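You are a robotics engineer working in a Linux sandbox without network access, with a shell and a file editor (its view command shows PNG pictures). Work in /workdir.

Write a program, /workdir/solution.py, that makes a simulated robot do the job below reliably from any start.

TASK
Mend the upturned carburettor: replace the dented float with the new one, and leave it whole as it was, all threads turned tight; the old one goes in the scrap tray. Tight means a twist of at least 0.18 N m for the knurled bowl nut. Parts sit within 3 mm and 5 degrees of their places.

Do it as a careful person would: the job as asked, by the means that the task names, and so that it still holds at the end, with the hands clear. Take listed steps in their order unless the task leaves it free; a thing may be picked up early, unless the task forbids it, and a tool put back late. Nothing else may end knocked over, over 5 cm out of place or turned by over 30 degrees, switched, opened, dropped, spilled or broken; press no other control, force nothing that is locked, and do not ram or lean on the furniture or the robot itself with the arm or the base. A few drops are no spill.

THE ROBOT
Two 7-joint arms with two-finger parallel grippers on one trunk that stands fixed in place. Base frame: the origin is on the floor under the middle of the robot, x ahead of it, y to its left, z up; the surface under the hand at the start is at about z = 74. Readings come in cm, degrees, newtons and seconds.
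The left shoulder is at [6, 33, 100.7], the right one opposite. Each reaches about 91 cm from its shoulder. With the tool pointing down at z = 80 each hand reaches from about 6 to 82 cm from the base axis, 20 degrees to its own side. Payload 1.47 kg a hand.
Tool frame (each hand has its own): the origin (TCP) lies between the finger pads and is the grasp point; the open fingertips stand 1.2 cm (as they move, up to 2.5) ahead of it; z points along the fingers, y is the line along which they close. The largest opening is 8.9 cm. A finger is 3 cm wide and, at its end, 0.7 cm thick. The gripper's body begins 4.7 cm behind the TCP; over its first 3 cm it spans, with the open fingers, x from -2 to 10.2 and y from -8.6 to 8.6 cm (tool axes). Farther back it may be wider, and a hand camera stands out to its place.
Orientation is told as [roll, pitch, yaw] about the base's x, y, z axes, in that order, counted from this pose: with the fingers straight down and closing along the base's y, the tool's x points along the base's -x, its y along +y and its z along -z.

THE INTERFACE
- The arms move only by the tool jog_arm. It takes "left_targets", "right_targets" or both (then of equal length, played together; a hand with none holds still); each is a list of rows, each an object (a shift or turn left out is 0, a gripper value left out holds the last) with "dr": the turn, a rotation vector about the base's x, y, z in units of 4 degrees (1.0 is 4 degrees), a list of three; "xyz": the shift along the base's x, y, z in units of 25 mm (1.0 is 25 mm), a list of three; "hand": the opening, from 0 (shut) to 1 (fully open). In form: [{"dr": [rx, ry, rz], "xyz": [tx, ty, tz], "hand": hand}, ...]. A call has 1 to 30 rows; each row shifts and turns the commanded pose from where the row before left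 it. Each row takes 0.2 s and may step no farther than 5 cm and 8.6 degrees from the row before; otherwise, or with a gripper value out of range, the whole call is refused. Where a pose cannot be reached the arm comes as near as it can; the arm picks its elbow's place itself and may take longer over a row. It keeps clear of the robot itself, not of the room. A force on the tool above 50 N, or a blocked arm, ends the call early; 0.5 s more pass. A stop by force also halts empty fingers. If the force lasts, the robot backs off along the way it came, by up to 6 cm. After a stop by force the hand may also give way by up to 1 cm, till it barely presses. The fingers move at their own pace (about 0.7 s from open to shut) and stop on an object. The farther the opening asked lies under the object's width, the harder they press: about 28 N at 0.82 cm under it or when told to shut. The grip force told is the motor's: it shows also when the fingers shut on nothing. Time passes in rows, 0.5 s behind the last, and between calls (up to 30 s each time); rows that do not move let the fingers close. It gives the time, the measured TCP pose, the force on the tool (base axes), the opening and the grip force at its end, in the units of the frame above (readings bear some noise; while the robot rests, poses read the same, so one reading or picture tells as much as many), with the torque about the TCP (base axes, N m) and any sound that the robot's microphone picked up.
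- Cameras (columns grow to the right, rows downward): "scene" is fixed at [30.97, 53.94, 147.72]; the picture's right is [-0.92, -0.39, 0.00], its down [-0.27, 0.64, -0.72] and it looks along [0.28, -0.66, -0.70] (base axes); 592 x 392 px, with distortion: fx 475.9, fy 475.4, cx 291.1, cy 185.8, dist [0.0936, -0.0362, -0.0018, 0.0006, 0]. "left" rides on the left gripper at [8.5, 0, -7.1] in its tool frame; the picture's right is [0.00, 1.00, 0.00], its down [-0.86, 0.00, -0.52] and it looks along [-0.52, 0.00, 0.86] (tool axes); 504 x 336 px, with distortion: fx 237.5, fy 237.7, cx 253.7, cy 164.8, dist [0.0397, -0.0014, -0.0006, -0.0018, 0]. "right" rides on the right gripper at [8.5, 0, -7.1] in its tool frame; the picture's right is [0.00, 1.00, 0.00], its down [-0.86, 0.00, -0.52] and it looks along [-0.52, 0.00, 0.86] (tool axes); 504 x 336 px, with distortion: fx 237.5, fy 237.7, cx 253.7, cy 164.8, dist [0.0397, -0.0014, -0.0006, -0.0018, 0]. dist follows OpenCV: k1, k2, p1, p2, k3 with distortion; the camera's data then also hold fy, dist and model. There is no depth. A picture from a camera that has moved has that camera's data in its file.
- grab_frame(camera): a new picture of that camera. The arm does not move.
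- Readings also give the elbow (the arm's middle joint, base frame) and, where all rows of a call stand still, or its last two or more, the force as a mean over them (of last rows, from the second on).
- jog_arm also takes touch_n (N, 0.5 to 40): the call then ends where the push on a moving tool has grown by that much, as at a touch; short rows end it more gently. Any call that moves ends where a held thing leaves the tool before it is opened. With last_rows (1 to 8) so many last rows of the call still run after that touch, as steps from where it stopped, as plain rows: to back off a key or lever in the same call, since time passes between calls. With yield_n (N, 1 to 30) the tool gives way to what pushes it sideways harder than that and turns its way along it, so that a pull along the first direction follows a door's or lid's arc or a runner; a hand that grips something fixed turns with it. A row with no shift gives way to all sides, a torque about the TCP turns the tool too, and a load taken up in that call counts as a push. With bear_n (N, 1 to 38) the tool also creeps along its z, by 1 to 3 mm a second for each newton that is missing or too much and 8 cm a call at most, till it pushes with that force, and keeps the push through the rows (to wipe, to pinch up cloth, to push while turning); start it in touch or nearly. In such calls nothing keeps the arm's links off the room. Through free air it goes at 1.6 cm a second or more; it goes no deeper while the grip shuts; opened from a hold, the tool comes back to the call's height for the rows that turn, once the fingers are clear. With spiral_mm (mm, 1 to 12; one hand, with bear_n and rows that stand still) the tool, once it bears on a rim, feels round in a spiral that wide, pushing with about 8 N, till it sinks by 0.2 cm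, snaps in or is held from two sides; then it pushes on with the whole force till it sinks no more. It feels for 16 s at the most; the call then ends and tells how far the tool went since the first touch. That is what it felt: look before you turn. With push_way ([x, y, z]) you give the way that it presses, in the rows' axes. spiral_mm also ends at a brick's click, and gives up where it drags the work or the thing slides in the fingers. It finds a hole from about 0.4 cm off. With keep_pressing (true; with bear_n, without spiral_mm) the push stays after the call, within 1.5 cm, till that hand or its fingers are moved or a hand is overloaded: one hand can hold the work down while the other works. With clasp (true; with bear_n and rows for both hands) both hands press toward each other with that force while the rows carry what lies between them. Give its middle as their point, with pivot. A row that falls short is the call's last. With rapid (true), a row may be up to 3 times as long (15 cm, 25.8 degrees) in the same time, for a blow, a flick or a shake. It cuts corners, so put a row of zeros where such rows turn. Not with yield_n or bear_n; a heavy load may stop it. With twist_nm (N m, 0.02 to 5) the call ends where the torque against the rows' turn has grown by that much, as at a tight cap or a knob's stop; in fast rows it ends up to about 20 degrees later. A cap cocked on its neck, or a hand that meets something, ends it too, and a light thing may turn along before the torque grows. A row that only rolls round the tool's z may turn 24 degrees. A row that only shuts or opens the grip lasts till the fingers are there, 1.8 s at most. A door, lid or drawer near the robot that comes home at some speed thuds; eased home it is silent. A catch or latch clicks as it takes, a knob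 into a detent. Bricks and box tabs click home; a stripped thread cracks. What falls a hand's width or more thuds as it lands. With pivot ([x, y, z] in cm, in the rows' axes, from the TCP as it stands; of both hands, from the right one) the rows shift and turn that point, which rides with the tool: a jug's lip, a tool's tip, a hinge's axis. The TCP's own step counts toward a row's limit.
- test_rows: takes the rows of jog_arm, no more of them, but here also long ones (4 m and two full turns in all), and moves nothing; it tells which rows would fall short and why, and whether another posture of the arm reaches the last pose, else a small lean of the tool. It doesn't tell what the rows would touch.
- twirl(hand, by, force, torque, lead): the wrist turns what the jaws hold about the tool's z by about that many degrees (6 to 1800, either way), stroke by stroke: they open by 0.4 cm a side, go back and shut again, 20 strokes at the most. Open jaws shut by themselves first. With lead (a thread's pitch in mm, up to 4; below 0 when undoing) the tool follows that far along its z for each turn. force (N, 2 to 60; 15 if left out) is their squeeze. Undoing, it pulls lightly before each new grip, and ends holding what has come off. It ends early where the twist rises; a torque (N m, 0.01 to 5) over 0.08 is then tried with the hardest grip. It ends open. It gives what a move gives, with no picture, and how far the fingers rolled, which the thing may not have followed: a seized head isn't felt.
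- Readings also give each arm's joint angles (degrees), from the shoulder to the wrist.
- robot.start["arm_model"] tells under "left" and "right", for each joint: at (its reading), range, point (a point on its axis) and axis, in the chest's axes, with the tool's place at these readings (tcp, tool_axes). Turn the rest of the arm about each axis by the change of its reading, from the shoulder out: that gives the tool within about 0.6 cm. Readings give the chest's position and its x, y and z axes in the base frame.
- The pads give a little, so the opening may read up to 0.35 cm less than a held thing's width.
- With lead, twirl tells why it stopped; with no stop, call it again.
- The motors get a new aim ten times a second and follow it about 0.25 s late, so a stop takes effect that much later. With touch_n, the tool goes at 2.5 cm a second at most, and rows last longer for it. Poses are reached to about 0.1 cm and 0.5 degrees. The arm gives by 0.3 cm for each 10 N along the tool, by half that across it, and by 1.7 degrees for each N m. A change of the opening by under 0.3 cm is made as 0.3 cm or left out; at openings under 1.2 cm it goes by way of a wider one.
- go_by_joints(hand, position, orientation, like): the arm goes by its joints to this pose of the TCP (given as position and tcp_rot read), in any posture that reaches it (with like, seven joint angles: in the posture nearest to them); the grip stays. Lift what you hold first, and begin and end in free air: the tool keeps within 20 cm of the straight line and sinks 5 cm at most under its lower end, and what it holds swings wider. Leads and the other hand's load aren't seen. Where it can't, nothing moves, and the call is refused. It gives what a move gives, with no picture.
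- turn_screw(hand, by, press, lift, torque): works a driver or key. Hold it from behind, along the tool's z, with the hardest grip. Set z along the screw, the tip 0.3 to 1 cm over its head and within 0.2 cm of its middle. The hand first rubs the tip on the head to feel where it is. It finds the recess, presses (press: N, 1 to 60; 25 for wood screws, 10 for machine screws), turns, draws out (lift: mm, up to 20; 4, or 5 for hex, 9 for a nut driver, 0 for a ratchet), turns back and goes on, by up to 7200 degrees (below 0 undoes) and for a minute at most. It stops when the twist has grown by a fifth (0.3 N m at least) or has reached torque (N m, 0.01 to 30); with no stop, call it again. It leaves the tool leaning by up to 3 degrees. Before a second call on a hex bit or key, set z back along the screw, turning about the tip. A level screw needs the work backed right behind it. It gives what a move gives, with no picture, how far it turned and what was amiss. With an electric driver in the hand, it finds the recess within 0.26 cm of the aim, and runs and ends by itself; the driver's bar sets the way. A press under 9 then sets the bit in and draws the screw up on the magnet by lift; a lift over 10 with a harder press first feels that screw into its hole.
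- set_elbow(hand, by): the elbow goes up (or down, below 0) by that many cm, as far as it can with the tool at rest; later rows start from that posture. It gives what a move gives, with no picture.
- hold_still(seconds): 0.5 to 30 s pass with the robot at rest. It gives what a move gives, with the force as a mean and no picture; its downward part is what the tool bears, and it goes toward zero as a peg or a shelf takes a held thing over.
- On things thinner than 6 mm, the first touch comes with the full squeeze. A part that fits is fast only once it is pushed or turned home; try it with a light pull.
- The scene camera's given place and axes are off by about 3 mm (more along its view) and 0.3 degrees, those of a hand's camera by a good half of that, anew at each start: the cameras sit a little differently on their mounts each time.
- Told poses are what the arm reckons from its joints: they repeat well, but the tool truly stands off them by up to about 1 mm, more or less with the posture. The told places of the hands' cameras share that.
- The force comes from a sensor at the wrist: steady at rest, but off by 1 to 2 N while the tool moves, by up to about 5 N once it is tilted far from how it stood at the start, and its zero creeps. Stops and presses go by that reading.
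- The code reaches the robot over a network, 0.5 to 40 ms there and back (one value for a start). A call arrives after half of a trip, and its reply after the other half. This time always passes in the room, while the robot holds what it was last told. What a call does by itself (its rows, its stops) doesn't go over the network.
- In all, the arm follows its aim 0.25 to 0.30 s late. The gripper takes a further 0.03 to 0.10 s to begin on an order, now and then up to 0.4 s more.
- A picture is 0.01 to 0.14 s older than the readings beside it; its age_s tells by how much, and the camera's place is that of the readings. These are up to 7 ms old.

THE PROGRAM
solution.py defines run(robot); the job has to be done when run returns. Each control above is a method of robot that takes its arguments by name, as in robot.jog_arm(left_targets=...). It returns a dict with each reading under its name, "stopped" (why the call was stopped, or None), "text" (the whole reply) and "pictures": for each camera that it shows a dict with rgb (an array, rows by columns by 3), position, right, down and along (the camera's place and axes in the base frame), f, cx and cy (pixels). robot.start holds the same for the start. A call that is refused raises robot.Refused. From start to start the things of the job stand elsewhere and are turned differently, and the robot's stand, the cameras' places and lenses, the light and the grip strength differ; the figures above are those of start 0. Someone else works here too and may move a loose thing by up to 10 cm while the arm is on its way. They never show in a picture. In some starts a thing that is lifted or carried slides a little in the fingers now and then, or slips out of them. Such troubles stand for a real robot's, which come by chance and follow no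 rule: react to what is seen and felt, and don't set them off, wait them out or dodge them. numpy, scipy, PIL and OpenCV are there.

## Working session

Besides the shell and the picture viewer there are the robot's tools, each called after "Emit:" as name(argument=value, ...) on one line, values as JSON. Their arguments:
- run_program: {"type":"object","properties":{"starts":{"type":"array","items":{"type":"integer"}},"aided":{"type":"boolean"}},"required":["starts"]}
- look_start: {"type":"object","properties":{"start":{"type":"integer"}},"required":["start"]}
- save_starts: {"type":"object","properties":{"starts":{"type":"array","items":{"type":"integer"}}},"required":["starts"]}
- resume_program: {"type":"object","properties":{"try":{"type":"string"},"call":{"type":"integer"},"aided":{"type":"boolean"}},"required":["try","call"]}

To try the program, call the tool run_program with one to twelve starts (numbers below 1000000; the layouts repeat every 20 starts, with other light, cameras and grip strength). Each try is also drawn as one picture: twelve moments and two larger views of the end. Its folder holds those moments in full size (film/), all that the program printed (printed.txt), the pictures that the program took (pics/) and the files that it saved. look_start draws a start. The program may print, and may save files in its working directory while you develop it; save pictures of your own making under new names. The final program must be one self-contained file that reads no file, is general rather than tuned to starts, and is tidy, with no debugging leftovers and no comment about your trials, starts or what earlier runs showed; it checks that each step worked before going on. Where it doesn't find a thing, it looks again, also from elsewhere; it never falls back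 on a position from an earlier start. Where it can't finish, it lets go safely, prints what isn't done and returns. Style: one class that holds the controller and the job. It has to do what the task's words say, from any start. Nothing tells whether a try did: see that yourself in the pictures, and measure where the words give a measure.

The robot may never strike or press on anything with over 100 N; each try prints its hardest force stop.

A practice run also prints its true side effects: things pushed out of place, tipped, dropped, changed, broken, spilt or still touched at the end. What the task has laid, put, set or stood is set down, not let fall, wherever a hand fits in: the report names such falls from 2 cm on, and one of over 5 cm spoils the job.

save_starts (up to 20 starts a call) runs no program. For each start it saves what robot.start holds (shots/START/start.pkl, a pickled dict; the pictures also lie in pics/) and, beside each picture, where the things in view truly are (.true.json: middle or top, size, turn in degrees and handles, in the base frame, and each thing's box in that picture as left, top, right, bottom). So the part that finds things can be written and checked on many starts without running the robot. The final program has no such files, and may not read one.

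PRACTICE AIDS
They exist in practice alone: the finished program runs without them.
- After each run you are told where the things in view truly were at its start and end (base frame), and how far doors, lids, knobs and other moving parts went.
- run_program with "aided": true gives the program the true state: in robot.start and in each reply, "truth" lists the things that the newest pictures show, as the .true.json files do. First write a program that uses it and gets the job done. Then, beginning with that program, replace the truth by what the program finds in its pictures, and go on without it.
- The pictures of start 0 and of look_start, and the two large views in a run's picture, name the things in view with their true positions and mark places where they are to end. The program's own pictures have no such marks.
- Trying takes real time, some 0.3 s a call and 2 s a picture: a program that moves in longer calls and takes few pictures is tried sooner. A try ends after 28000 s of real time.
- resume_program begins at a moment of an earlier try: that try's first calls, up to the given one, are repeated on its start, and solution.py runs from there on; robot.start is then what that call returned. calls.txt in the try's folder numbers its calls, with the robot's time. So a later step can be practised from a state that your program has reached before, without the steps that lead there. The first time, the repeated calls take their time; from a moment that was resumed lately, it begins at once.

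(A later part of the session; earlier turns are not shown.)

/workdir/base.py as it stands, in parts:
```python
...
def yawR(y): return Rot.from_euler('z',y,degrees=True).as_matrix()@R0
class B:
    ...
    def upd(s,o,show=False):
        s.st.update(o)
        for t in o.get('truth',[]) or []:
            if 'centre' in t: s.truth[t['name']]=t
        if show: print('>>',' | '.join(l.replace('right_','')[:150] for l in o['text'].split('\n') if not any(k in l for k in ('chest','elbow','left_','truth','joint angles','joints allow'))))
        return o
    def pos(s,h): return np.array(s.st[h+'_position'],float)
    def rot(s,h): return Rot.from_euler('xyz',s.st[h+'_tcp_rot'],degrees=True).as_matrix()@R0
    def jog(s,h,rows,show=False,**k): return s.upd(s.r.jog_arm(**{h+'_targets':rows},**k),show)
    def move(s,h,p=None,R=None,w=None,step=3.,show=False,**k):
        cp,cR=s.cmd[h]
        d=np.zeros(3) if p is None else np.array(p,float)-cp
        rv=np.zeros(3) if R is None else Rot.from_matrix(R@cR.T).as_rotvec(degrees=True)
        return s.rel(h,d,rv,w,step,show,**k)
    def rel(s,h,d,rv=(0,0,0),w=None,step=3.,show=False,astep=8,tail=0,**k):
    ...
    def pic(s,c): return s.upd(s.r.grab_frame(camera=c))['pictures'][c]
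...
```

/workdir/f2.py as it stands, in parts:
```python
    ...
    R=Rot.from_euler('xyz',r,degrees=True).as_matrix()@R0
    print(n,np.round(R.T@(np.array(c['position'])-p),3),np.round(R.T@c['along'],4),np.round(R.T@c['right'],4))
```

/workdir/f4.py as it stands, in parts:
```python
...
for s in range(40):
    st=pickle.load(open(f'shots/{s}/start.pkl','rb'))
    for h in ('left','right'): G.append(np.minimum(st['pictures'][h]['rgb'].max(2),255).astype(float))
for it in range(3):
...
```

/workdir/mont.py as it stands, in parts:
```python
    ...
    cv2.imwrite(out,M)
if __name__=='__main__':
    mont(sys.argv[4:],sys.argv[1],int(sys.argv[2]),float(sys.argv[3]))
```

```bash
cd /workdir; head -58 runs/008_start4/printed.txt | grep -v ^grip | cut -c1-130; echo; head -58 runs/008_start14/printed.txt | grep -v ^grip | cut -c1-130 | tail -26
```

```text
at 17 15.1 [52.92 -6.48 90.4 ] [-0.2, 0.2, 89.2] [-0.2, 0.1, 0.2] -0.01 4.03 113.9  []
stroke 34 19.6 [52.86 -6.39 90.51] [-0.1, 0.0, -30.4] [-0.8, 2.7, -0.1] 0.0 2.61 -119.1  []
 pull 39 20.8 [52.86 -6.39 90.51] [-0.1, 0.0, -30.4] [1.2, 2.9, -0.1] 0.01 2.61 -119.0 : the force on the tool changed []
stroke 66 32.9 [52.87 -6.4  90.57] [0.0, -0.2, -30.4] [2.3, 2.5, -0.5] -0.02 2.61 -118.6  []
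 pull 72 34.2 [52.87 -6.4  90.57] [0.0, -0.1, -30.2] [0.3, 0.7, 0.1] 0.02 2.61 -118.8 : the force on the tool changed []
stroke 98 46.9 [52.83 -6.37 90.7 ] [0.0, -0.1, -30.7] [-1.4, 2.1, 0.3] 0.0 2.61 -118.2  []
 pull 103 48.3 [52.83 -6.37 90.7 ] [0.1, 0.0, -30.7] [-0.6, 0.9, 0.2] -0.02 2.61 -118.2 : the force on the tool changed []
stroke 125 60.5 [52.87 -6.41 90.83] [0.0, 0.0, -30.5] [1.7, 2.6, -0.2] -0.04 2.61 -118.2  []
 pull 128 61.8 [52.87 -6.41 90.83] [0.0, 0.0, -30.4] [0.3, 1.0, 0.1] 0.01 2.61 -118.3 : the force on the tool changed []
stroke 150 73.8 [52.84 -6.4  90.93] [-0.2, 0.1, -30.3] [-0.3, 2.9, 0.3] -0.04 2.61 -118.4  []
 pull 154 75.0 [52.84 -6.4  90.93] [-0.2, 0.1, -30.2] [0.1, 1.3, 0.0] 0.01 2.61 -118.4 : the force on the tool changed []
stroke 177 87.0 [52.83 -6.41 91.06] [0.0, -0.1, -30.3] [2.1, 2.3, -0.5] -0.03 2.55 -118.2  []
 pull 182 88.4 [52.84 -6.41 91.06] [-0.1, -0.1, -30.3] [0.8, 0.7, -0.1] 0.01 2.55 -118.0 : the force on the tool changed []
stroke 205 100.6 [52.82 -6.41 90.82] [-0.1, 0.1, -30.4] [-0.9, 2.7, -0.1] -0.02 2.55 -118.0  []
 pull 209 101.9 [52.82 -6.41 90.82] [-0.1, 0.1, -30.4] [-0.7, 1.2, -0.1] -0.01 2.55 -118.0 : the force on the tool changed []
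stroke 230 114.2 [52.81 -6.4  91.22] [-0.1, 0.1, -30.5] [-0.4, 2.9, -0.1] -0.03 2.55 -117.2  []
 pull 234 115.5 [52.81 -6.4  91.22] [-0.2, 0.1, -30.4] [0.1, 1.0, -0.2] 0.01 2.55 -117.3 : the force on the tool changed []
stroke 265 128.3 [52.88 -6.44 91.07] [-0.2, 0.1, -30.5] [2.0, 2.1, -0.3] -0.04 2.55 -116.8  []
 pull 269 129.6 [52.88 -6.43 91.07] [-0.2, 0.1, -30.3] [0.4, 0.5, -0.1] 0.01 2.55 -116.9 : the force on the tool changed []
stroke 292 141.7 [52.85 -6.49 91.14] [-0.2, 0.0, -30.7] [-0.1, 0.2, 0.0] -0.02 2.55 -116.2  []
 pull 296 144.0 [52.84 -6.5  92.13] [-0.2, -0.1, -30.8] [-0.2, 0.1, -0.4] -0.01 2.55 -116.2  []
   T upturned carburettor [52.9, -6.6, 82.2] [12.5, 10.5, 12.8] -88.0 0 [75.8, 88.6]
   T knurled bowl nut [52.9, -6.6, 91.0] [2.6, 2.6, 1.4] 157.0 0 [90.3, 91.7]
touch 304 147.9 [52.89 -6.45 91.08] [-0.2, 0.0, -30.7] [-0.3, 1.1, 0.2] 0.03 2.55 -116.1 : the force on the tool changed []
stroke 315 151.7 [52.87 -6.48 90.99] [-0.2, 0.0, 89.4] [-1.0, 0.4, 2.6] 0.01 2.55 117.9  []
stroke 339 162.1 [52.89 -6.5  90.95] [-0.3, 0.1, 89.2] [-0.8, 0.1, 2.6] 0.02 2.55 118.8  []
stroke 363 173.0 [52.85 -6.43 90.8 ] [-0.3, -0.1, 89.2] [1.3, 2.2, 1.9] -0.04 2.55 119.2  []
stroke 386 183.7 [52.87 -6.46 90.7 ] [-0.3, -0.1, 89.4] [0.6, 0.5, 0.8] 0.02 2.55 119.3  []
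stroke 412 194.2 [52.86 -6.51 90.66] [-0.3, 0.0, 89.4] [0.0, 0.8, 0.6] -0.02 2.55 119.5  []
stroke 444 205.0 [52.87 -6.52 90.5 ] [-0.3, 0.0, 89.5] [0.0, 1.1, 0.5] -0.01 2.55 119.5  []
stroke 475 215.5 [52.86 -6.52 90.39] [-0.3, -0.1, 89.2] [-0.1, 0.6, 0.8] 0.02 2.55 119.8  []
stroke 504 226.1 [52.87 -6.49 90.24] [-0.5, -0.1, 89.4] [0.1, 0.6, 0.6] -0.03 2.55 119.7  []
stroke 525 235.3 [52.86 -6.53 90.21] [-0.1, 0.0, -151.9] [0.2, 0.4, 1.2] -0.04 2.52 4.2 ): the torque grew by the amoun []
   T upturned carburettor [52.9, -6.6, 82.2] [12.5, 10.5, 12.8] -88.0 0 [75.8, 88.6]
   T float bowl [52.9, -6.6, 85.8] [5.4, 5.4, 3.6] -135.0 0 [84.0, 87.6]
   T knurled bowl nut [52.9, -6.6, 88.3] [2.6, 2.6, 1.4] -81.0 0 [87.6, 89.0]
open 528 236.7 [52.86 -6.47 90.22] [-0.1, 0.0, -151.9] [-0.2, 0.2, 0.0] -0.01 3.65 4.2  []
   T knurled bowl nut [52.9, -6.6, 88.3] [2.6, 2.6, 1.4] -81.0 0 [87.6, 89.0]
t 540 241.2 [52.87 -6.48 90.21] [0.1, 0.0, -94.3] [-0.3, 0.1, 0.0] 0.0 2.55 -51.6  []

stroke 225 99.8 [66.94  3.21 90.97] [0.1, -0.3, -85.8] [-1.7, 2.0, 0.6] 0.02 2.52 106.5  []
 pull 229 101.1 [66.94  3.21 90.97] [0.1, -0.3, -85.8] [-0.4, 0.7, -0.1] 0.02 2.52 106.6  the force on the tool changed  []
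stroke 251 113.7 [66.94  3.23 91.03] [0.1, -0.2, -85.5] [-0.6, 2.6, 0.0] 0.01 2.52 107.3  []
 pull 255 115.1 [66.94  3.23 91.03] [0.2, -0.2, -85.6] [-0.2, 1.4, 0.1] 0.0 2.52 107.2  the force on the tool changed  []
stroke 274 127.5 [66.91  3.24 91.16] [0.1, -0.2, -85.5] [-1.8, 3.1, 0.6] -0.01 2.52 108.0  []
 pull 277 128.9 [66.91  3.24 91.16] [0.2, -0.1, -85.3] [0.3, 1.3, 0.1] 0.04 2.52 108.2  the force on the tool changed  []
stroke 298 141.7 [66.93  3.16 91.21] [0.2, -0.2, -85.5] [-0.2, 0.1, -0.2] 0.01 2.52 108.5  []
 pull 302 144.1 [66.92  3.12 92.19] [0.2, -0.2, -85.8] [0.0, 0.3, -0.4] 0.01 2.52 108.7  []
   T upturned carburettor [66.9, 3.2, 82.2] [12.5, 10.5, 12.8] -99.0 0 [75.8, 88.6]
   T knurled bowl nut [66.8, 3.2, 91.0] [2.6, 2.6, 1.4] 140.0 0 [90.3, 91.8]
touch 310 147.9 [66.92  3.22 91.23] [0.1, -0.2, -85.8] [-0.2, 0.7, -0.3] 0.02 2.52 108.4  the force on the tool changed  []
stroke 322 151.6 [66.88  3.2  91.09] [0.0, -0.3, 34.1] [-0.3, 0.3, 2.3] 0.0 2.52 -117.4  []
stroke 349 162.6 [66.9   3.2  90.93] [0.1, -0.3, 34.2] [-2.4, 2.7, 2.0] 0.04 2.52 -115.8  []
stroke 373 173.4 [66.9   3.22 90.8 ] [0.1, -0.3, 34.2] [-1.4, 2.5, 2.0] 0.03 2.52 -114.9  []
stroke 409 184.4 [66.92  3.23 90.71] [0.1, -0.3, 34.2] [-1.8, 2.8, 1.5] 0.03 2.52 -113.6  []
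stroke 436 195.6 [66.93  3.23 90.62] [0.0, -0.2, 34.1] [-1.4, 2.5, 1.1] 0.04 2.52 -112.8  []
stroke 461 206.3 [66.9   3.2  90.46] [0.1, -0.3, 34.3] [-1.8, 2.3, 1.2] 0.04 2.49 -112.0  []
stroke 487 217.3 [66.94  3.24 90.33] [0.2, -0.2, 34.5] [0.6, 2.1, 0.0] -0.01 2.49 -111.4  []
stroke 518 228.3 [66.97  3.25 90.25] [0.2, -0.3, 34.4] [1.5, 2.1, -0.3] 0.04 2.49 -111.4  []
stroke 549 238.6 [66.92  3.2  90.21] [0.2, 0.1, 147.8] [0.3, -0.3, 0.6] 0.0 2.49 -4.2 : the torque grew by the amount []
   T upturned carburettor [66.9, 3.2, 82.2] [12.5, 10.5, 12.8] -99.0 0 [75.8, 88.6]
   T float bowl [66.9, 3.1, 85.8] [5.4, 5.4, 3.6] 172.0 0 [84.0, 87.6]
   T knurled bowl nut [66.9, 3.2, 88.3] [2.6, 2.6, 1.4] -107.0 0 [87.6, 89.0]
open 553 240.0 [66.92  3.2  90.21] [0.2, 0.1, 147.8] [0.1, 0.0, 0.0] 0.02 3.6 -4.2  []
   T knurled bowl nut [66.9, 3.2, 88.3] [2.6, 2.6, 1.4] -107.0 0 [87.6, 89.0]
t 563 244.5 [66.9   3.18 90.22] [-0.2, 0.2, -149.9] [-0.1, -0.3, 0.1] 0.03 2.55 54.9  []
```

```bash
cd /workdir; cat > e1.py <<'E'
import time
def run(robot):
    b=B(robot);t0=time.time()
    c=b.T('knurled bowl nut')*[1,1,0]
    V={57.0:0,60.9:1,57.5:2,60.6:3,52.9:4,53.1:5}.get(c[0],0)
    h='right' if c[1]<0 else 'left'; o_='left' if h=='right' else 'right'; sg=1 if h=='left' else -1
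    log=open('log.txt','w')
    def P(t): print(t,round(time.time()-t0),b.st['time'],b.pos(h),b.st[h+'_tcp_rot'][2],b.st[h+'_wrist_force'],b.st[h+'_moment'][2],b.st[h+'_width'],b.st[h+'_finger_force'],(b.st['stopped'] or '')[29:60], [l for l in b.st['text'].split('\n') if not l.startswith(('left','right','chest','time','stopped in'))],file=log,flush=True)
    def T(): b.pic(h); print('  T',[(b.truth[k]['centre'],b.truth[k]['yaw']) for k in ('knurled bowl nut','float bowl','upturned carburettor')],file=log,flush=True)
    az=np.degrees(np.arctan2(c[1]-sg*33,c[0]-6)); mid=az+sg*120
    b.move(o_,[30,-sg*40,108])
    b.rel(h,c+[0,0,97]-b.cmd[h][0],[0,0,mid],w=4)
    b.move(h,c+[0,0,93]); b.move(h,c+[0,0,92],step=.3,tail=2); b.cmd[h]=(b.pos(h),b.rot(h))
    z=90.5
    b.move(h,c+[0,0,z],yawR(mid),step=.3); P('at'); T()
    b.jog(h,[{'hand':0}]); P('grip')
    def steps(n,a):
        for i in range(n): b.rel(h,[0,0,0],[0,0,a]); P('s')
        T()
    if V==0:
        steps(12,4); b.rel(h,[0,0,0],[0,0,30]);b.rel(h,[0,0,0],[0,0,-30]); steps(12,-4); steps(10,-4); steps(6,-8)
    elif V==1:
        steps(8,-3); steps(8,-5)
    elif V in (2,3):
        b.rel(h,[0,0,0],[0,0,100]); P('u'); T()
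        b.rel(h,[0,0,0],[0,0,-170],astep=15 if V==2 else 7,twist_nm=.12); P('t'); T()
        b.jog(h,[{'hand':.4}]);P('open');T();b.jog(h,[{'hand':0}]); steps(8,-3); steps(8,3)
    elif V==4:
        b.rel(h,[0,0,0],[0,0,80]); P('u'); T()
        b.upd(robot.twirl(hand=h,by=400,force=20,torque=.3,lead=1.25));P('twirl');T();b.jog(h,[{'hand':0}]);b.cmd[h]=(b.pos(h),b.rot(h));steps(8,3)
    else:
        b.rel(h,[0,0,0],[0,0,40]); P('u'); T()
        b.rel(h,[0,0,0],[0,0,-100],astep=1.5,twist_nm=.3); P('t'); T()
        b.jog(h,[{'hand':.4}]);P('open');T();b.jog(h,[{'hand':0}]); steps(10,2)
E
cat base.py e1.py > solution.py
```

```text
(no output)
```

Emit:
run_program(starts=[0,1,2,3,4,5], aided=true)

```text
start 0: the program ran to its end; ended at 45 s after 53 calls; force stops 0; side effects: carb nut is still touched; picture: runs/009_start0/film.png
truly, at the start (base frame, cm): upturned carburettor middle [57.0, -5.1, 82.2], turned -113.0 degrees; new float middle [63.0, -19.1, 76.9], turned -48.0 degrees; float bowl middle [57.0, -5.1, 85.8], turned -113.0 degrees; knurled bowl nut middle [57.0, -5.1, 88.3], turned -113.0 degrees; scrap tray top [53.8, 14.4, 76.2], turned -84.0 degrees; scrap tray middle [53.8, 14.4, 77.1], turned -84.0 degrees; carburettor board middle [56.2, -2.3, 74.9], turned -84.0 degrees
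truly, at the end (base frame, cm): upturned carburettor middle [57.0, -5.1, 82.2], turned -113.0 degrees; new float middle [63.0, -19.1, 76.9], turned -48.0 degrees; float bowl middle [57.0, -5.1, 85.8], turned -113.0 degrees; knurled bowl nut middle [57.0, -5.1, 88.3], turned -128.0 degrees; scrap tray top [53.8, 14.4, 76.2], turned -84.0 degrees; carburettor board middle [56.2, -2.3, 74.9], turned -84.0 degrees; scrap tray middle [53.8, 14.4, 77.1], turned -84.0 degrees; carburettor leaflet middle [82.7, -0.4, 87.3], turned -95.0 degrees

start 1: the program ran to its end; ended at 23 s after 25 calls; force stops 0; side effects: carb nut is still touched; picture: runs/009_start1/film.png
truly, at the start (base frame, cm): upturned carburettor middle [60.9, -11.8, 82.2], turned -76.0 degrees; new float middle [64.5, 0.5, 76.9], turned -16.0 degrees; float bowl middle [60.9, -11.8, 85.8], turned -76.0 degrees; knurled bowl nut middle [60.9, -11.8, 88.3], turned -76.0 degrees; scrap tray top [59.4, 10.8, 76.2], turned -86.0 degrees; scrap tray middle [59.4, 10.8, 77.1], turned -86.0 degrees; carburettor board middle [61.1, -5.9, 74.9], turned -86.0 degrees
truly, at the end (base frame, cm): upturned carburettor middle [60.9, -11.8, 82.2], turned -76.0 degrees; new float middle [64.5, 0.5, 76.9], turned -16.0 degrees; float bowl middle [60.9, -11.8, 85.8], turned -76.0 degrees; knurled bowl nut middle [60.9, -11.8, 88.3], turned -90.0 degrees; scrap tray top [59.4, 10.8, 76.2], turned -86.0 degrees; carburettor board middle [61.1, -5.9, 74.9], turned -86.0 degrees; scrap tray middle [59.4, 10.8, 77.1], turned -86.0 degrees; carburettor leaflet middle [89.7, -1.0, 87.3], turned -93.0 degrees

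start 2: the program ran to its end; ended at 31 s after 32 calls; force stops 0; side effects: carb nut is still touched; picture: runs/009_start2/film.png
truly, at the start (base frame, cm): upturned carburettor middle [57.5, 2.3, 82.2], turned -97.0 degrees; new float middle [62.9, -14.0, 76.9], turned 42.0 degrees; float bowl middle [57.5, 2.3, 85.8], turned -97.0 degrees; knurled bowl nut middle [57.5, 2.3, 88.3], turned -97.0 degrees; scrap tray top [59.7, 16.8, 76.2], turned -94.0 degrees; carburettor board middle [59.1, 0.0, 74.9], turned -94.0 degrees; scrap tray middle [59.7, 16.8, 77.1], turned -94.0 degrees
truly, at the end (base frame, cm): upturned carburettor middle [57.5, 2.3, 82.2], turned -97.0 degrees; float bowl middle [57.5, 2.3, 85.8], turned -97.0 degrees; knurled bowl nut middle [57.5, 2.3, 88.3], turned -108.0 degrees; scrap tray top [59.7, 16.8, 76.2], turned -94.0 degrees; carburettor board middle [59.1, 0.0, 74.9], turned -94.0 degrees; scrap tray middle [59.7, 16.8, 77.1], turned -94.0 degrees; carburettor leaflet middle [86.4, -13.5, 87.3], turned -92.0 degrees

start 3: the program ran to its end; ended at 32 s after 32 calls; force stops 0; side effects: carb nut is still touched; picture: runs/009_start3/film.png
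truly, at the start (base frame, cm): upturned carburettor middle [60.6, -3.6, 82.2], turned -94.0 degrees; new float middle [72.1, -23.3, 76.9], turned -70.0 degrees; float bowl middle [60.6, -3.6, 85.8], turned -94.0 degrees; knurled bowl nut middle [60.6, -3.6, 88.3], turned -94.0 degrees; scrap tray top [57.8, 14.6, 76.2], turned -82.0 degrees; scrap tray middle [57.8, 14.6, 77.1], turned -82.0 degrees; carburettor board middle [60.6, -2.0, 74.9], turned -82.0 degrees
truly, at the end (base frame, cm): upturned carburettor middle [60.6, -3.6, 82.2], turned -94.0 degrees; new float middle [72.1, -23.3, 76.9], turned -70.0 degrees; float bowl middle [60.6, -3.6, 85.8], turned -94.0 degrees; knurled bowl nut middle [60.6, -3.6, 88.3], turned -78.0 degrees; scrap tray top [57.8, 14.6, 76.2], turned -82.0 degrees; carburettor board middle [60.6, -2.0, 74.9], turned -82.0 degrees; scrap tray middle [57.8, 14.6, 77.1], turned -82.0 degrees; carburettor leaflet middle [91.4, -14.5, 87.3], turned -104.0 degrees

start 4: the program ran to its end; ended at 36 s after 21 calls; force stops 0; side effects: carb nut is still touched; picture: runs/009_start4/film.png
truly, at the start (base frame, cm): upturned carburettor middle [52.9, -6.5, 82.2], turned -88.0 degrees; new float middle [51.1, -29.6, 76.0], turned 41.0 degrees; float bowl middle [52.9, -6.5, 85.8], turned -88.0 degrees; knurled bowl nut middle [52.9, -6.5, 88.3], turned -88.0 degrees; scrap tray top [53.1, 12.8, 76.2], turned -90.0 degrees; scrap tray middle [53.1, 12.8, 77.1], turned -90.0 degrees; carburettor board middle [53.5, -4.0, 74.9], turned -90.0 degrees
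truly, at the end (base frame, cm): upturned carburettor middle [52.9, -6.5, 82.2], turned -88.0 degrees; new float middle [51.1, -29.6, 76.0], turned 41.0 degrees; float bowl middle [52.9, -6.5, 85.8], turned -88.0 degrees; knurled bowl nut middle [52.9, -6.5, 88.3], turned -84.0 degrees; scrap tray top [53.1, 12.8, 76.2], turned -90.0 degrees; carburettor board middle [53.5, -4.0, 74.9], turned -90.0 degrees; scrap tray middle [53.1, 12.8, 77.1], turned -90.0 degrees; carburettor leaflet middle [83.3, 4.7, 87.3], turned -95.0 degrees

start 5: the program ran to its end; ended at 40 s after 27 calls; force stops 0; side effects: carb nut is still touched; picture: runs/009_start5/film.png
truly, at the start (base frame, cm): upturned carburettor middle [53.1, 0.8, 82.2], turned -108.0 degrees; new float middle [55.5, -19.0, 76.1], turned -75.0 degrees; float bowl middle [53.1, 0.8, 85.8], turned -108.0 degrees; knurled bowl nut middle [53.1, 0.8, 88.3], turned -108.0 degrees; scrap tray top [54.6, 23.2, 76.2], turned -93.0 degrees; scrap tray middle [54.6, 23.2, 77.1], turned -93.0 degrees; carburettor board middle [54.1, 6.4, 74.9], turned -93.0 degrees
truly, at the end (base frame, cm): upturned carburettor middle [53.1, 0.8, 82.2], turned -108.0 degrees; new float middle [55.5, -19.0, 76.1], turned -74.0 degrees; float bowl middle [53.1, 0.8, 85.8], turned -109.0 degrees; knurled bowl nut middle [53.1, 0.8, 88.3], turned -122.0 degrees; scrap tray top [54.6, 23.2, 76.2], turned -93.0 degrees; carburettor board middle [54.1, 6.4, 74.9], turned -93.0 degrees; scrap tray middle [54.6, 23.2, 77.1], turned -93.0 degrees; carburettor leaflet middle [82.2, -3.3, 87.3], turned -81.0 degrees
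```

```bash
cd /workdir; for d in $(ls -d runs/* | tail -6); do echo $d; cat $d/log.txt | sed 's/^s [0-9]* [0-9.]* \[[^]]*\]/s/; s/\[\]//' | cut -c1-260; done
```

```text
runs/009_start0
at 16 10.2 [56.96 -5.15 90.53] -91.6 [0.0, -0.1, 0.0] 0.0 3.96 0.0  
  T [([57.0, -5.1, 88.3], -113.0), ([57.0, -5.1, 85.8], -113.0), ([57.0, -5.1, 82.2], -113.0)]
grip 19 11.1 [57.   -5.15 90.55] -91.6 [0.9, 0.0, 0.3] -0.01 2.55 28.0  
s -87.6 [0.5, 0.2, 0.2] -0.06 2.55 27.8  
s -83.6 [0.6, -0.1, 0.0] -0.05 2.55 27.7  
s -79.4 [0.3, -0.2, 0.2] -0.03 2.55 27.7  
s -75.4 [0.5, -0.1, 0.1] 0.0 2.55 27.9  
s -71.6 [0.5, -0.2, 0.1] -0.01 2.55 27.8  
s -67.4 [3.3, 1.8, 0.1] -0.01 2.55 27.9  
s -63.4 [3.3, 1.0, 0.0] -0.03 2.55 27.9  
s -59.4 [3.1, 1.6, 0.1] -0.02 2.55 28.1  
s -55.4 [3.4, 1.2, 0.0] -0.03 2.55 27.3  
s -51.4 [3.3, 1.7, 0.2] 0.01 2.55 27.9  
s -47.3 [3.0, 1.1, -0.1] -0.02 2.55 28.0  
s -43.6 [3.7, 1.7, -0.1] -0.02 2.55 27.4  
  T [([57.0, -5.1, 88.3], -65.0), ([57.0, -5.1, 85.8], -113.0), ([57.0, -5.1, 82.2], -113.0)]
s -47.3 [3.3, 1.5, -0.1] 0.03 2.55 28.1  
s -51.5 [3.6, 1.5, 0.1] 0.02 2.55 27.4  
s -55.4 [3.5, 1.4, 0.1] 0.02 2.55 28.0  
s -59.4 [-0.1, -0.2, 0.5] 0.02 2.55 28.0  
s -63.4 [2.9, 1.5, 0.0] 0.02 2.55 27.4  
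s -67.4 [-0.1, 0.5, 0.1] 0.02 2.55 27.8  
s -71.3 [-0.9, -0.4, 0.4] -0.01 2.55 27.6  
s -75.2 [-0.1, -0.4, 0.3] 0.03 2.55 28.1  
s -79.4 [-0.3, -0.1, 0.1] 0.03 2.55 27.6  
s -83.1 [-0.3, -0.2, 0.1] 0.04 2.55 27.4  
s -87.4 [-0.4, 0.1, 0.4] 0.06 2.55 28.2  
s -91.3 [-0.4, -0.2, 0.2] 0.05 2.55 28.0  
  T [([57.0, -5.1, 88.3], -110.0), ([57.0, -5.1, 85.8], -113.0), ([57.0, -5.1, 82.2], -113.0)]
s -95.1 [-0.7, -0.1, 0.2] 0.1 2.53 27.8  
s -99.0 [-0.1, -0.3, 0.1] 0.17 2.53 27.8  
s -103.0 [-0.5, -0.2, 0.1] 0.18 2.53 27.8  
s -106.8 [-0.1, 0.0, 0.1] 0.25 2.53 27.8  
s -111.0 [-0.5, 0.0, 0.2] 0.31 2.53 27.8  
s -114.6 [0.3, -0.1, 0.0] 0.35 2.55 28.2  
s -118.7 [0.4, 0.0, 0.0] 0.27 2.55 27.7  
s -122.8 [-0.3, 0.0, 0.0] 0.25 2.6 27.9  
s -127.0 [0.0, -0.1, 0.2] 0.21 2.6 28.0  
s -130.8 [-0.7, -0.3, 0.3] 0.15 2.6 27.8  
  T [([57.0, -5.1, 88.3], -127.0), ([57.0, -5.1, 85.8], -113.0), ([57.0, -5.1, 82.2], -113.0)]
s -139.3 [0.9, 0.5, 0.2] 0.04 2.53 27.4  
s -146.7 [0.3, -0.5, -0.1] 0.35 2.55 28.0  
s -155.2 [-2.2, -0.7, 0.1] 0.22 2.6 28.2  
s -163.1 [-1.5, 1.6, 0.7] 0.12 2.55 27.9  
s -170.9 [-1.3, 2.5, 0.0] 0.12 2.53 28.0  
s -178.7 [-1.1, 2.5, 0.1] 0.32 2.55 27.7  
  T [([57.0, -5.1, 88.3], -128.0), ([57.0, -5.1, 85.8], -113.0), ([57.0, -5.1, 82.2], -113.0)]
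runs/009_start1
at 13 10.1 [ 60.91 -11.76  90.55] -98.9 [-0.1, 0.1, 0.2] 0.01 4.04 0.1  
  T [([60.9, -11.8, 88.3], -76.0), ([60.9, -11.8, 85.8], -76.0), ([60.9, -11.8, 82.2], -76.0)]
grip 16 11.2 [ 60.98 -11.77  90.55] -99.0 [2.3, -0.2, 0.0] 0.01 2.56 28.1  
s -101.5 [3.9, -0.2, 0.0] 0.16 2.56 28.2  
s -104.4 [3.9, -0.2, 0.0] 0.2 2.56 27.9  
s -107.3 [3.6, -0.2, 0.2] 0.27 2.56 28.0  
s -110.3 [3.6, -0.3, 0.2] 0.29 2.56 27.7  
s -113.6 [3.7, -0.9, 0.0] 0.26 2.6 28.2  
s -116.5 [3.6, 0.1, 0.1] 0.23 2.6 27.4  
s -119.6 [3.0, -0.7, 0.0] 0.17 2.6 27.9  
s -122.6 [4.2, 0.1, -0.1] 0.15 2.6 27.5  
  T [([60.9, -11.8, 88.3], -87.0), ([60.9, -11.8, 85.8], -76.0), ([60.9, -11.8, 82.2], -76.0)]
s -127.8 [3.0, -0.7, -0.4] 0.06 2.56 28.2  
s -132.6 [2.7, -1.9, -0.1] 0.26 2.52 28.0  
s -137.3 [4.0, -1.2, 0.3] 0.34 2.56 28.1  
s -142.4 [2.7, -1.8, 0.3] 0.3 2.56 28.2  
s -147.4 [2.5, -1.9, 0.1] 0.25 2.6 28.1  
s -152.8 [2.4, -1.9, 0.0] 0.18 2.6 27.7  
s -157.6 [1.8, -2.6, 0.5] 0.12 2.56 28.3  
s -162.8 [2.9, -2.1, 0.0] 0.12 2.52 28.2  
  T [([60.9, -11.8, 88.3], -90.0), ([60.9, -11.8, 85.8], -76.0), ([60.9, -11.8, 82.2], -76.0)]
runs/009_start2
at 15 10.1 [57.46  2.28 90.47] 89.4 [0.0, -0.5, -0.1] 0.01 3.93 0.1  
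  T [([57.5, 2.3, 88.3], -97.0), ([57.5, 2.3, 85.8], -97.0), ([57.5, 2.3, 82.2], -97.0)]
grip 19 11.1 [57.53  2.29 90.47] 89.5 [2.3, -1.1, -0.2] 0.01 2.57 28.0  
u 33 14.2 [57.54  2.33 90.5 ] -170.5 [2.4, 1.0, 0.2] -0.01 2.57 28.1  
  T [([57.5, 2.3, 88.3], 3.0), ([57.5, 2.3, 85.8], -97.0), ([57.5, 2.3, 82.2], -97.0)]
t 43 16.5 [57.52  2.13 90.45] 88.6 [3.4, -3.0, 0.3] -0.21 2.51 27.4  the torque grew by the amount  
  T [([57.5, 2.3, 88.3], -107.0), ([57.5, 2.3, 85.8], -97.0), ([57.5, 2.3, 82.2], -97.0)]
open 47 17.5 [57.54  2.28 90.48] 89.2 [-0.6, -0.1, -0.1] 0.0 3.56 0.0  
  T [([57.5, 2.3, 88.3], -107.0), ([57.5, 2.3, 85.8], -97.0), ([57.5, 2.3, 82.2], -97.0)]
s 86.7 [-0.4, -0.2, 0.7] 0.3 2.51 27.7  
s 83.8 [-0.6, -0.1, 0.1] 0.34 2.51 27.9  
s 80.9 [-1.2, 0.1, 0.8] 0.34 2.57 27.8  
s 78.0 [-0.6, 0.2, 0.1] 0.32 2.57 27.6  
s 74.7 [0.0, 0.2, 0.1] 0.25 2.61 28.1  
s 71.4 [0.6, -0.5, 0.3] 0.24 2.61 27.9  
s 68.8 [-0.5, -0.1, 0.1] 0.22 2.61 28.0  
s 65.5 [-0.8, 0.3, 0.4] 0.18 2.61 27.3  
  T [([57.5, 2.3, 88.3], -111.0), ([57.5, 2.3, 85.8], -97.0), ([57.5, 2.3, 82.2], -97.0)]
s 67.5 [0.0, -0.4, 0.4] -0.22 2.61 28.1  
s 70.9 [-0.3, -0.1, 0.8] -0.19 2.61 27.7  
s 73.9 [-0.2, -0.4, 0.3] -0.18 2.61 27.7  
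s 76.8 [0.5, -0.7, 0.3] -0.11 2.57 27.8  
s 80.0 [-0.2, -0.1, 0.5] -0.06 2.57 27.9  
s 82.7 [0.2, -0.3, 0.3] -0.14 2.51 27.4  
s 85.6 [0.2, -0.4, 0.2] -0.26 2.51 27.1  
s 88.7 [0.6, -0.2, 0.6] -0.3 2.51 27.5  
  T [([57.5, 2.3, 88.3], -108.0), ([57.5, 2.3, 85.8], -97.0), ([57.5, 2.3, 82.2], -97.0)]
runs/009_start3
at 12 9.9 [60.6  -3.62 90.54] -91.7 [0.0, 0.1, 0.3] 0.01 4.0 0.0  
  T [([60.6, -3.6, 88.3], -94.0), ([60.6, -3.6, 85.8], -94.0), ([60.6, -3.6, 82.2], -94.0)]
grip 15 10.9 [60.61 -3.61 90.53] -91.7 [0.8, 0.3, 0.1] 0.02 2.6 27.8  
u 29 14.1 [60.56 -3.66 90.56] 8.3 [-2.8, -0.9, 0.5] -0.01 2.6 28.1  
  T [([60.6, -3.6, 88.3], 6.0), ([60.6, -3.6, 85.8], -94.0), ([60.6, -3.6, 82.2], -94.0)]
t 47 17.9 [60.61 -3.61 90.53] -91.2 [-0.5, 0.5, 0.0] -0.11 2.6 27.9 ): the torque grew by the amoun 
  T [([60.6, -3.6, 88.3], -93.0), ([60.6, -3.6, 85.8], -94.0), ([60.6, -3.6, 82.2], -94.0)]
open 51 18.8 [60.61 -3.61 90.53] -91.2 [0.0, 0.1, 0.2] 0.0 3.61 0.2  
  T [([60.6, -3.6, 88.3], -93.0), ([60.6, -3.6, 85.8], -94.0), ([60.6, -3.6, 82.2], -94.0)]
s -93.9 [0.0, -0.2, 0.0] 0.11 2.6 27.8  
s -96.7 [-0.5, -0.1, 0.3] 0.19 2.6 27.9  
s -99.6 [0.3, -0.1, 0.1] 0.23 2.6 27.7  
s -102.6 [0.4, 0.1, 0.1] 0.18 2.6 27.9  
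s -105.7 [0.0, 0.0, 0.0] 0.16 2.6 27.8  
s -108.9 [0.5, 0.0, 0.1] 0.12 2.55 28.1  
s -111.8 [0.3, 0.1, 0.2] 0.07 2.55 28.0  
s -114.7 [0.8, 0.1, 0.4] 0.16 2.52 28.7  
  T [([60.6, -3.6, 88.3], -102.0), ([60.6, -3.6, 85.8], -94.0), ([60.6, -3.6, 82.2], -94.0)]
s -112.5 [0.3, 0.8, 0.2] -0.15 2.52 27.9  
s -109.3 [0.1, 0.4, 0.3] -0.1 2.52 28.0  
s -106.3 [-0.2, 0.0, 0.1] -0.08 2.52 27.5  
s -103.3 [-0.1, 0.1, 0.2] -0.09 2.52 28.0  
s -100.2 [-0.4, -0.3, 0.2] -0.05 2.52 28.6  
s -97.1 [-0.1, 0.0, 0.1] -0.04 2.52 27.7  
s -94.0 [-0.4, 0.4, 0.3] -0.03 2.52 27.3  
s -91.0 [0.2, -0.2, 0.2] -0.03 2.52 28.0  
  T [([60.6, -3.6, 88.3], -78.0), ([60.6, -3.6, 85.8], -94.0), ([60.6, -3.6, 82.2], -94.0)]
runs/009_start4
at 14 10.1 [52.88 -6.46 90.53] -90.5 [-0.3, 0.3, 0.1] -0.01 4.03 0.0  
  T [([52.9, -6.5, 88.3], -88.0), ([52.9, -6.5, 85.8], -88.0), ([52.9, -6.5, 82.2], -88.0)]
grip 17 11.3 [52.89 -6.46 90.52] -90.5 [0.0, 0.0, 0.2] -0.03 2.61 27.7  
u 29 13.8 [53.   -6.41 90.55] -10.1 [4.3, 2.2, 0.0] -0.05 2.61 28.2  
  T [([52.9, -6.5, 88.3], -8.0), ([52.9, -6.5, 85.8], -88.0), ([52.9, -6.5, 82.2], -88.0)]
twirl 75 28.3 [52.91 -6.38 90.53] -120.1 [-0.2, 0.2, 0.2] -0.01 3.97 0.0 o the torque asked for ['fingers rolled: 85.0', 'strokes: 3', 'stopped: the twist at the wrist rose to the torque asked for']
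  T [([52.9, -6.5, 88.3], -102.0), ([52.9, -6.5, 85.8], -88.0), ([52.9, -6.5, 82.2], -88.0)]
s -117.9 [-0.3, 0.3, 0.1] -0.19 2.52 27.1  
s -114.8 [0.7, 0.9, 0.1] -0.28 2.52 27.7  
s -111.9 [-0.8, 0.5, 0.3] -0.25 2.52 27.6  
s -108.8 [0.3, 0.4, -0.1] -0.2 2.52 28.1  
s -105.7 [-0.1, 0.4, 0.0] -0.2 2.52 28.3  
s -102.5 [-0.1, 0.8, 0.0] -0.1 2.52 27.6  
s -99.5 [0.0, 0.2, 0.1] -0.1 2.52 27.6  
s -96.5 [0.0, -0.3, 0.1] -0.1 2.52 28.2  
  T [([52.9, -6.5, 88.3], -84.0), ([52.9, -6.5, 85.8], -88.0), ([52.9, -6.5, 82.2], -88.0)]
runs/009_start5
at 13 9.4 [53.16  0.79 90.44] 85.8 [0.0, 0.1, 0.3] 0.0 4.02 0.0  
  T [([53.1, 0.8, 88.3], -108.0), ([53.1, 0.8, 85.8], -108.0), ([53.1, 0.8, 82.2], -108.0)]
grip 16 10.6 [53.09  0.78 90.44] 85.8 [-1.8, 0.6, 0.4] 0.0 2.54 28.3  
u 21 12.1 [53.02  0.76 90.46] 125.3 [-3.6, 0.7, 0.3] -0.03 2.54 28.1  
  T [([53.1, 0.8, 88.3], -69.0), ([53.1, 0.8, 85.8], -108.0), ([53.1, 0.8, 82.2], -108.0)]
t 93 30.8 [53.18  0.74 90.43] 25.9 [1.2, -1.6, 0.0] 0.22 2.61 27.9  
  T [([53.1, 0.8, 88.3], -124.0), ([53.1, 0.7, 85.8], -109.0), ([53.1, 0.8, 82.2], -108.0)]
open 97 31.7 [53.16  0.85 90.43] 25.8 [0.0, 0.0, 0.0] -0.01 3.59 0.1  
  T [([53.1, 0.8, 88.3], -124.0), ([53.1, 0.7, 85.8], -109.0), ([53.1, 0.8, 82.2], -108.0)]
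s 27.5 [3.2, -3.0, -0.1] -0.16 2.61 27.7  
s 29.2 [0.4, -2.0, -0.1] -0.14 2.61 27.6  
s 31.3 [0.8, -3.2, -0.2] -0.16 2.61 27.9  
s 33.6 [0.8, -3.3, -0.1] -0.14 2.57 27.9  
s 35.4 [1.0, -3.3, -0.3] -0.12 2.57 28.2  
s 37.6 [-1.0, -2.4, 0.0] -0.04 2.57 28.1  
s 39.5 [1.4, -2.9, -0.1] -0.11 2.54 27.9  
s 41.3 [1.3, -3.3, -0.2] -0.17 2.54 28.2  
s 43.2 [0.2, -1.5, -0.2] -0.22 2.54 27.9  
s 45.3 [0.4, -0.6, -0.1] -0.32 2.54 28.0  
  T [([53.1, 0.8, 88.3], -122.0), ([53.1, 0.8, 85.8], -109.0), ([53.1, 0.8, 82.2], -108.0)]
```

```bash
cd /workdir; cat > c1.py <<'E'
import pickle,numpy as np,cv2,json
def load(s):
    st=pickle.load(open(f'shots/{s}/start.pkl','rb'));th={}
    for k in (s%20,s%20+20):
      for c in ['scene','left','right']:
        for t in json.load(open(f'shots/{k}/pics/000_{c}.true.json'))['things']:
            if 'centre' in t and (k==s or t['name'] not in th): th[t['name']]=t
    return st,th
def proj(p,P):
    A=np.array([p['right'],p['down'],p['along']]);K=np.array([[p['f'],0,p['cx']],[0,p['fy'],p['cy']],[0,0,1]])
    return cv2.projectPoints((np.array(P,float)-p['position'])@A.T,np.zeros(3),np.zeros(3),K,np.array(p['dist']))[0][:,0]
if __name__=='__main__':
    rng=np.random.default_rng(0)
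    W=np.zeros((700,1400,3),np.uint8)+255
    gs=[];S={}
    for s in range(40):
        st,th=load(s)
        if s>=20:
            t0=load(s-20)[1]; 
            if t0['new float']['centre']!=th['new float']['centre']: print(s,t0['new float']['centre'],th['new float']['centre'])
        for c,p in st['pictures'].items():
            im=cv2.GaussianBlur(p['rgb'].astype(np.float32),(0,0),.7)+4
            a=np.log(im[...,0]/im[...,1]);b=np.log(im[...,2]/im[...,1])
            m=(a<-.08)&(b<0.03)&(im[...,1]>60)&(im[...,1]<200)&(a+b<-.25)
            g=np.median(im[m],0);g0=np.array([np.median(a[m]),np.median(b[m])]);gs.append([*g0,g[1],m.mean()])
            def loc(t,q):
                y=np.radians(t['yaw']);R=np.array([[np.cos(y),-np.sin(y),0],[np.sin(y),np.cos(y),0],[0,0,1]]);return np.array(q)@R.T+t['centre']
            U=lambda lo,hi:rng.uniform(lo,hi,(30,3))
            sets={'brass':loc(th['new float'],U(-.9,.9)),'nut':loc(th['knurled bowl nut'],U(-.5,.5)),'blue':loc(th['upturned carburettor'],U([4.5,-4.6,-5],[5.6,-3.6,-5])*[rng.choice([-1,1]),1,1]),'bowl':loc(th['float bowl'],U([1.9,-1,0],[2.2,1,.5]))}
            if 'carburettor board' in th:
                sets['wood']=loc(th['carburettor board'],U([12,-9,.9],[21,-3,.9]));sets['green']=loc(th['carburettor board'],U([-25,-20,-.9],[25,-12,-.9]))
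            if 'scrap tray' in th: sets['red']=loc(th['scrap tray'],U([-5,-5,0],[5,5,0]))
            for k,P in sets.items():
                uv=proj(p,P).round().astype(int);ok=(uv>=0).all(1)&(uv<im.shape[1::-1]).all(1);uv=uv[ok]
                for u,v in uv:
                    S.setdefault(k,[]).append([a[v,u]-g0[0]-.3,b[v,u]-g0[1]-.2,im[v,u].max()/g[1]])
                    col={'brass':(0,160,220),'nut':(255,0,255),'blue':(255,0,0),'bowl':(90,90,90),'wood':(40,70,120),'green':(0,160,0),'red':(0,0,255)}[k]
                    x,y=S[k][-1][:2]
                    cv2.circle(W,(int(500+x*400),int(170-y*220)),1,col,-1)
    for x in np.arange(-1,2.1,.5): cv2.line(W,(int(500+x*400),0),(int(500+x*400),700),(200,200,200));cv2.putText(W,str(x),(int(500+x*400),690),0,.5,0)
    for y in np.arange(-2,1,.5): cv2.line(W,(0,int(170-y*220)),(1400,int(170-y*220)),(200,200,200));cv2.putText(W,str(y),(0,int(170-y*220)),0,.5,0)
    cv2.imwrite('v/a.png',W);print(np.percentile(gs,[0,10,50,90,100],axis=0).round(2))
    for k,v in S.items(): print(k,np.percentile(v,[10,50,90],axis=0).T.round(2).tolist())
E
python3 c1.py
```

```text
29 [66.0, -21.4, 76.9] [66.0, -21.3, 76.9]
38 [62.8, -23.2, 76.1] [62.8, -23.1, 76.1]
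[[-4.2000e-01 -3.5000e-01  8.7240e+01  1.0000e-02]
 [-2.7000e-01 -2.3000e-01  1.1147e+02  3.7000e-01]
 [-2.1000e-01 -1.9000e-01  1.3040e+02  5.6000e-01]
 [-1.7000e-01 -1.4000e-01  1.4924e+02  6.2000e-01]
 [-8.0000e-02 -6.0000e-02  1.6779e+02  6.6000e-01]]
brass [[0.06, 0.14, 0.21], [-1.21, -0.87, -0.55], [0.64, 1.06, 1.52]]
nut [[-0.1, 0.11, 0.17], [-0.97, -0.75, -0.13], [0.27, 1.15, 2.03]]
blue [[-0.42, -0.37, -0.29], [0.12, 0.16, 0.18], [0.95, 1.08, 1.18]]
bowl [[-0.1, -0.08, -0.03], [-0.18, -0.09, -0.04], [0.37, 1.14, 1.72]]
wood [[0.01, 0.04, 0.05], [-0.29, -0.26, -0.21], [1.25, 1.44, 1.58]]
green [[-0.31, -0.29, -0.27], [-0.2, -0.19, -0.18], [0.93, 1.06, 1.17]]
red [[0.55, 0.72, 0.87], [-0.15, -0.11, -0.08], [1.05, 1.28, 1.45]]
```

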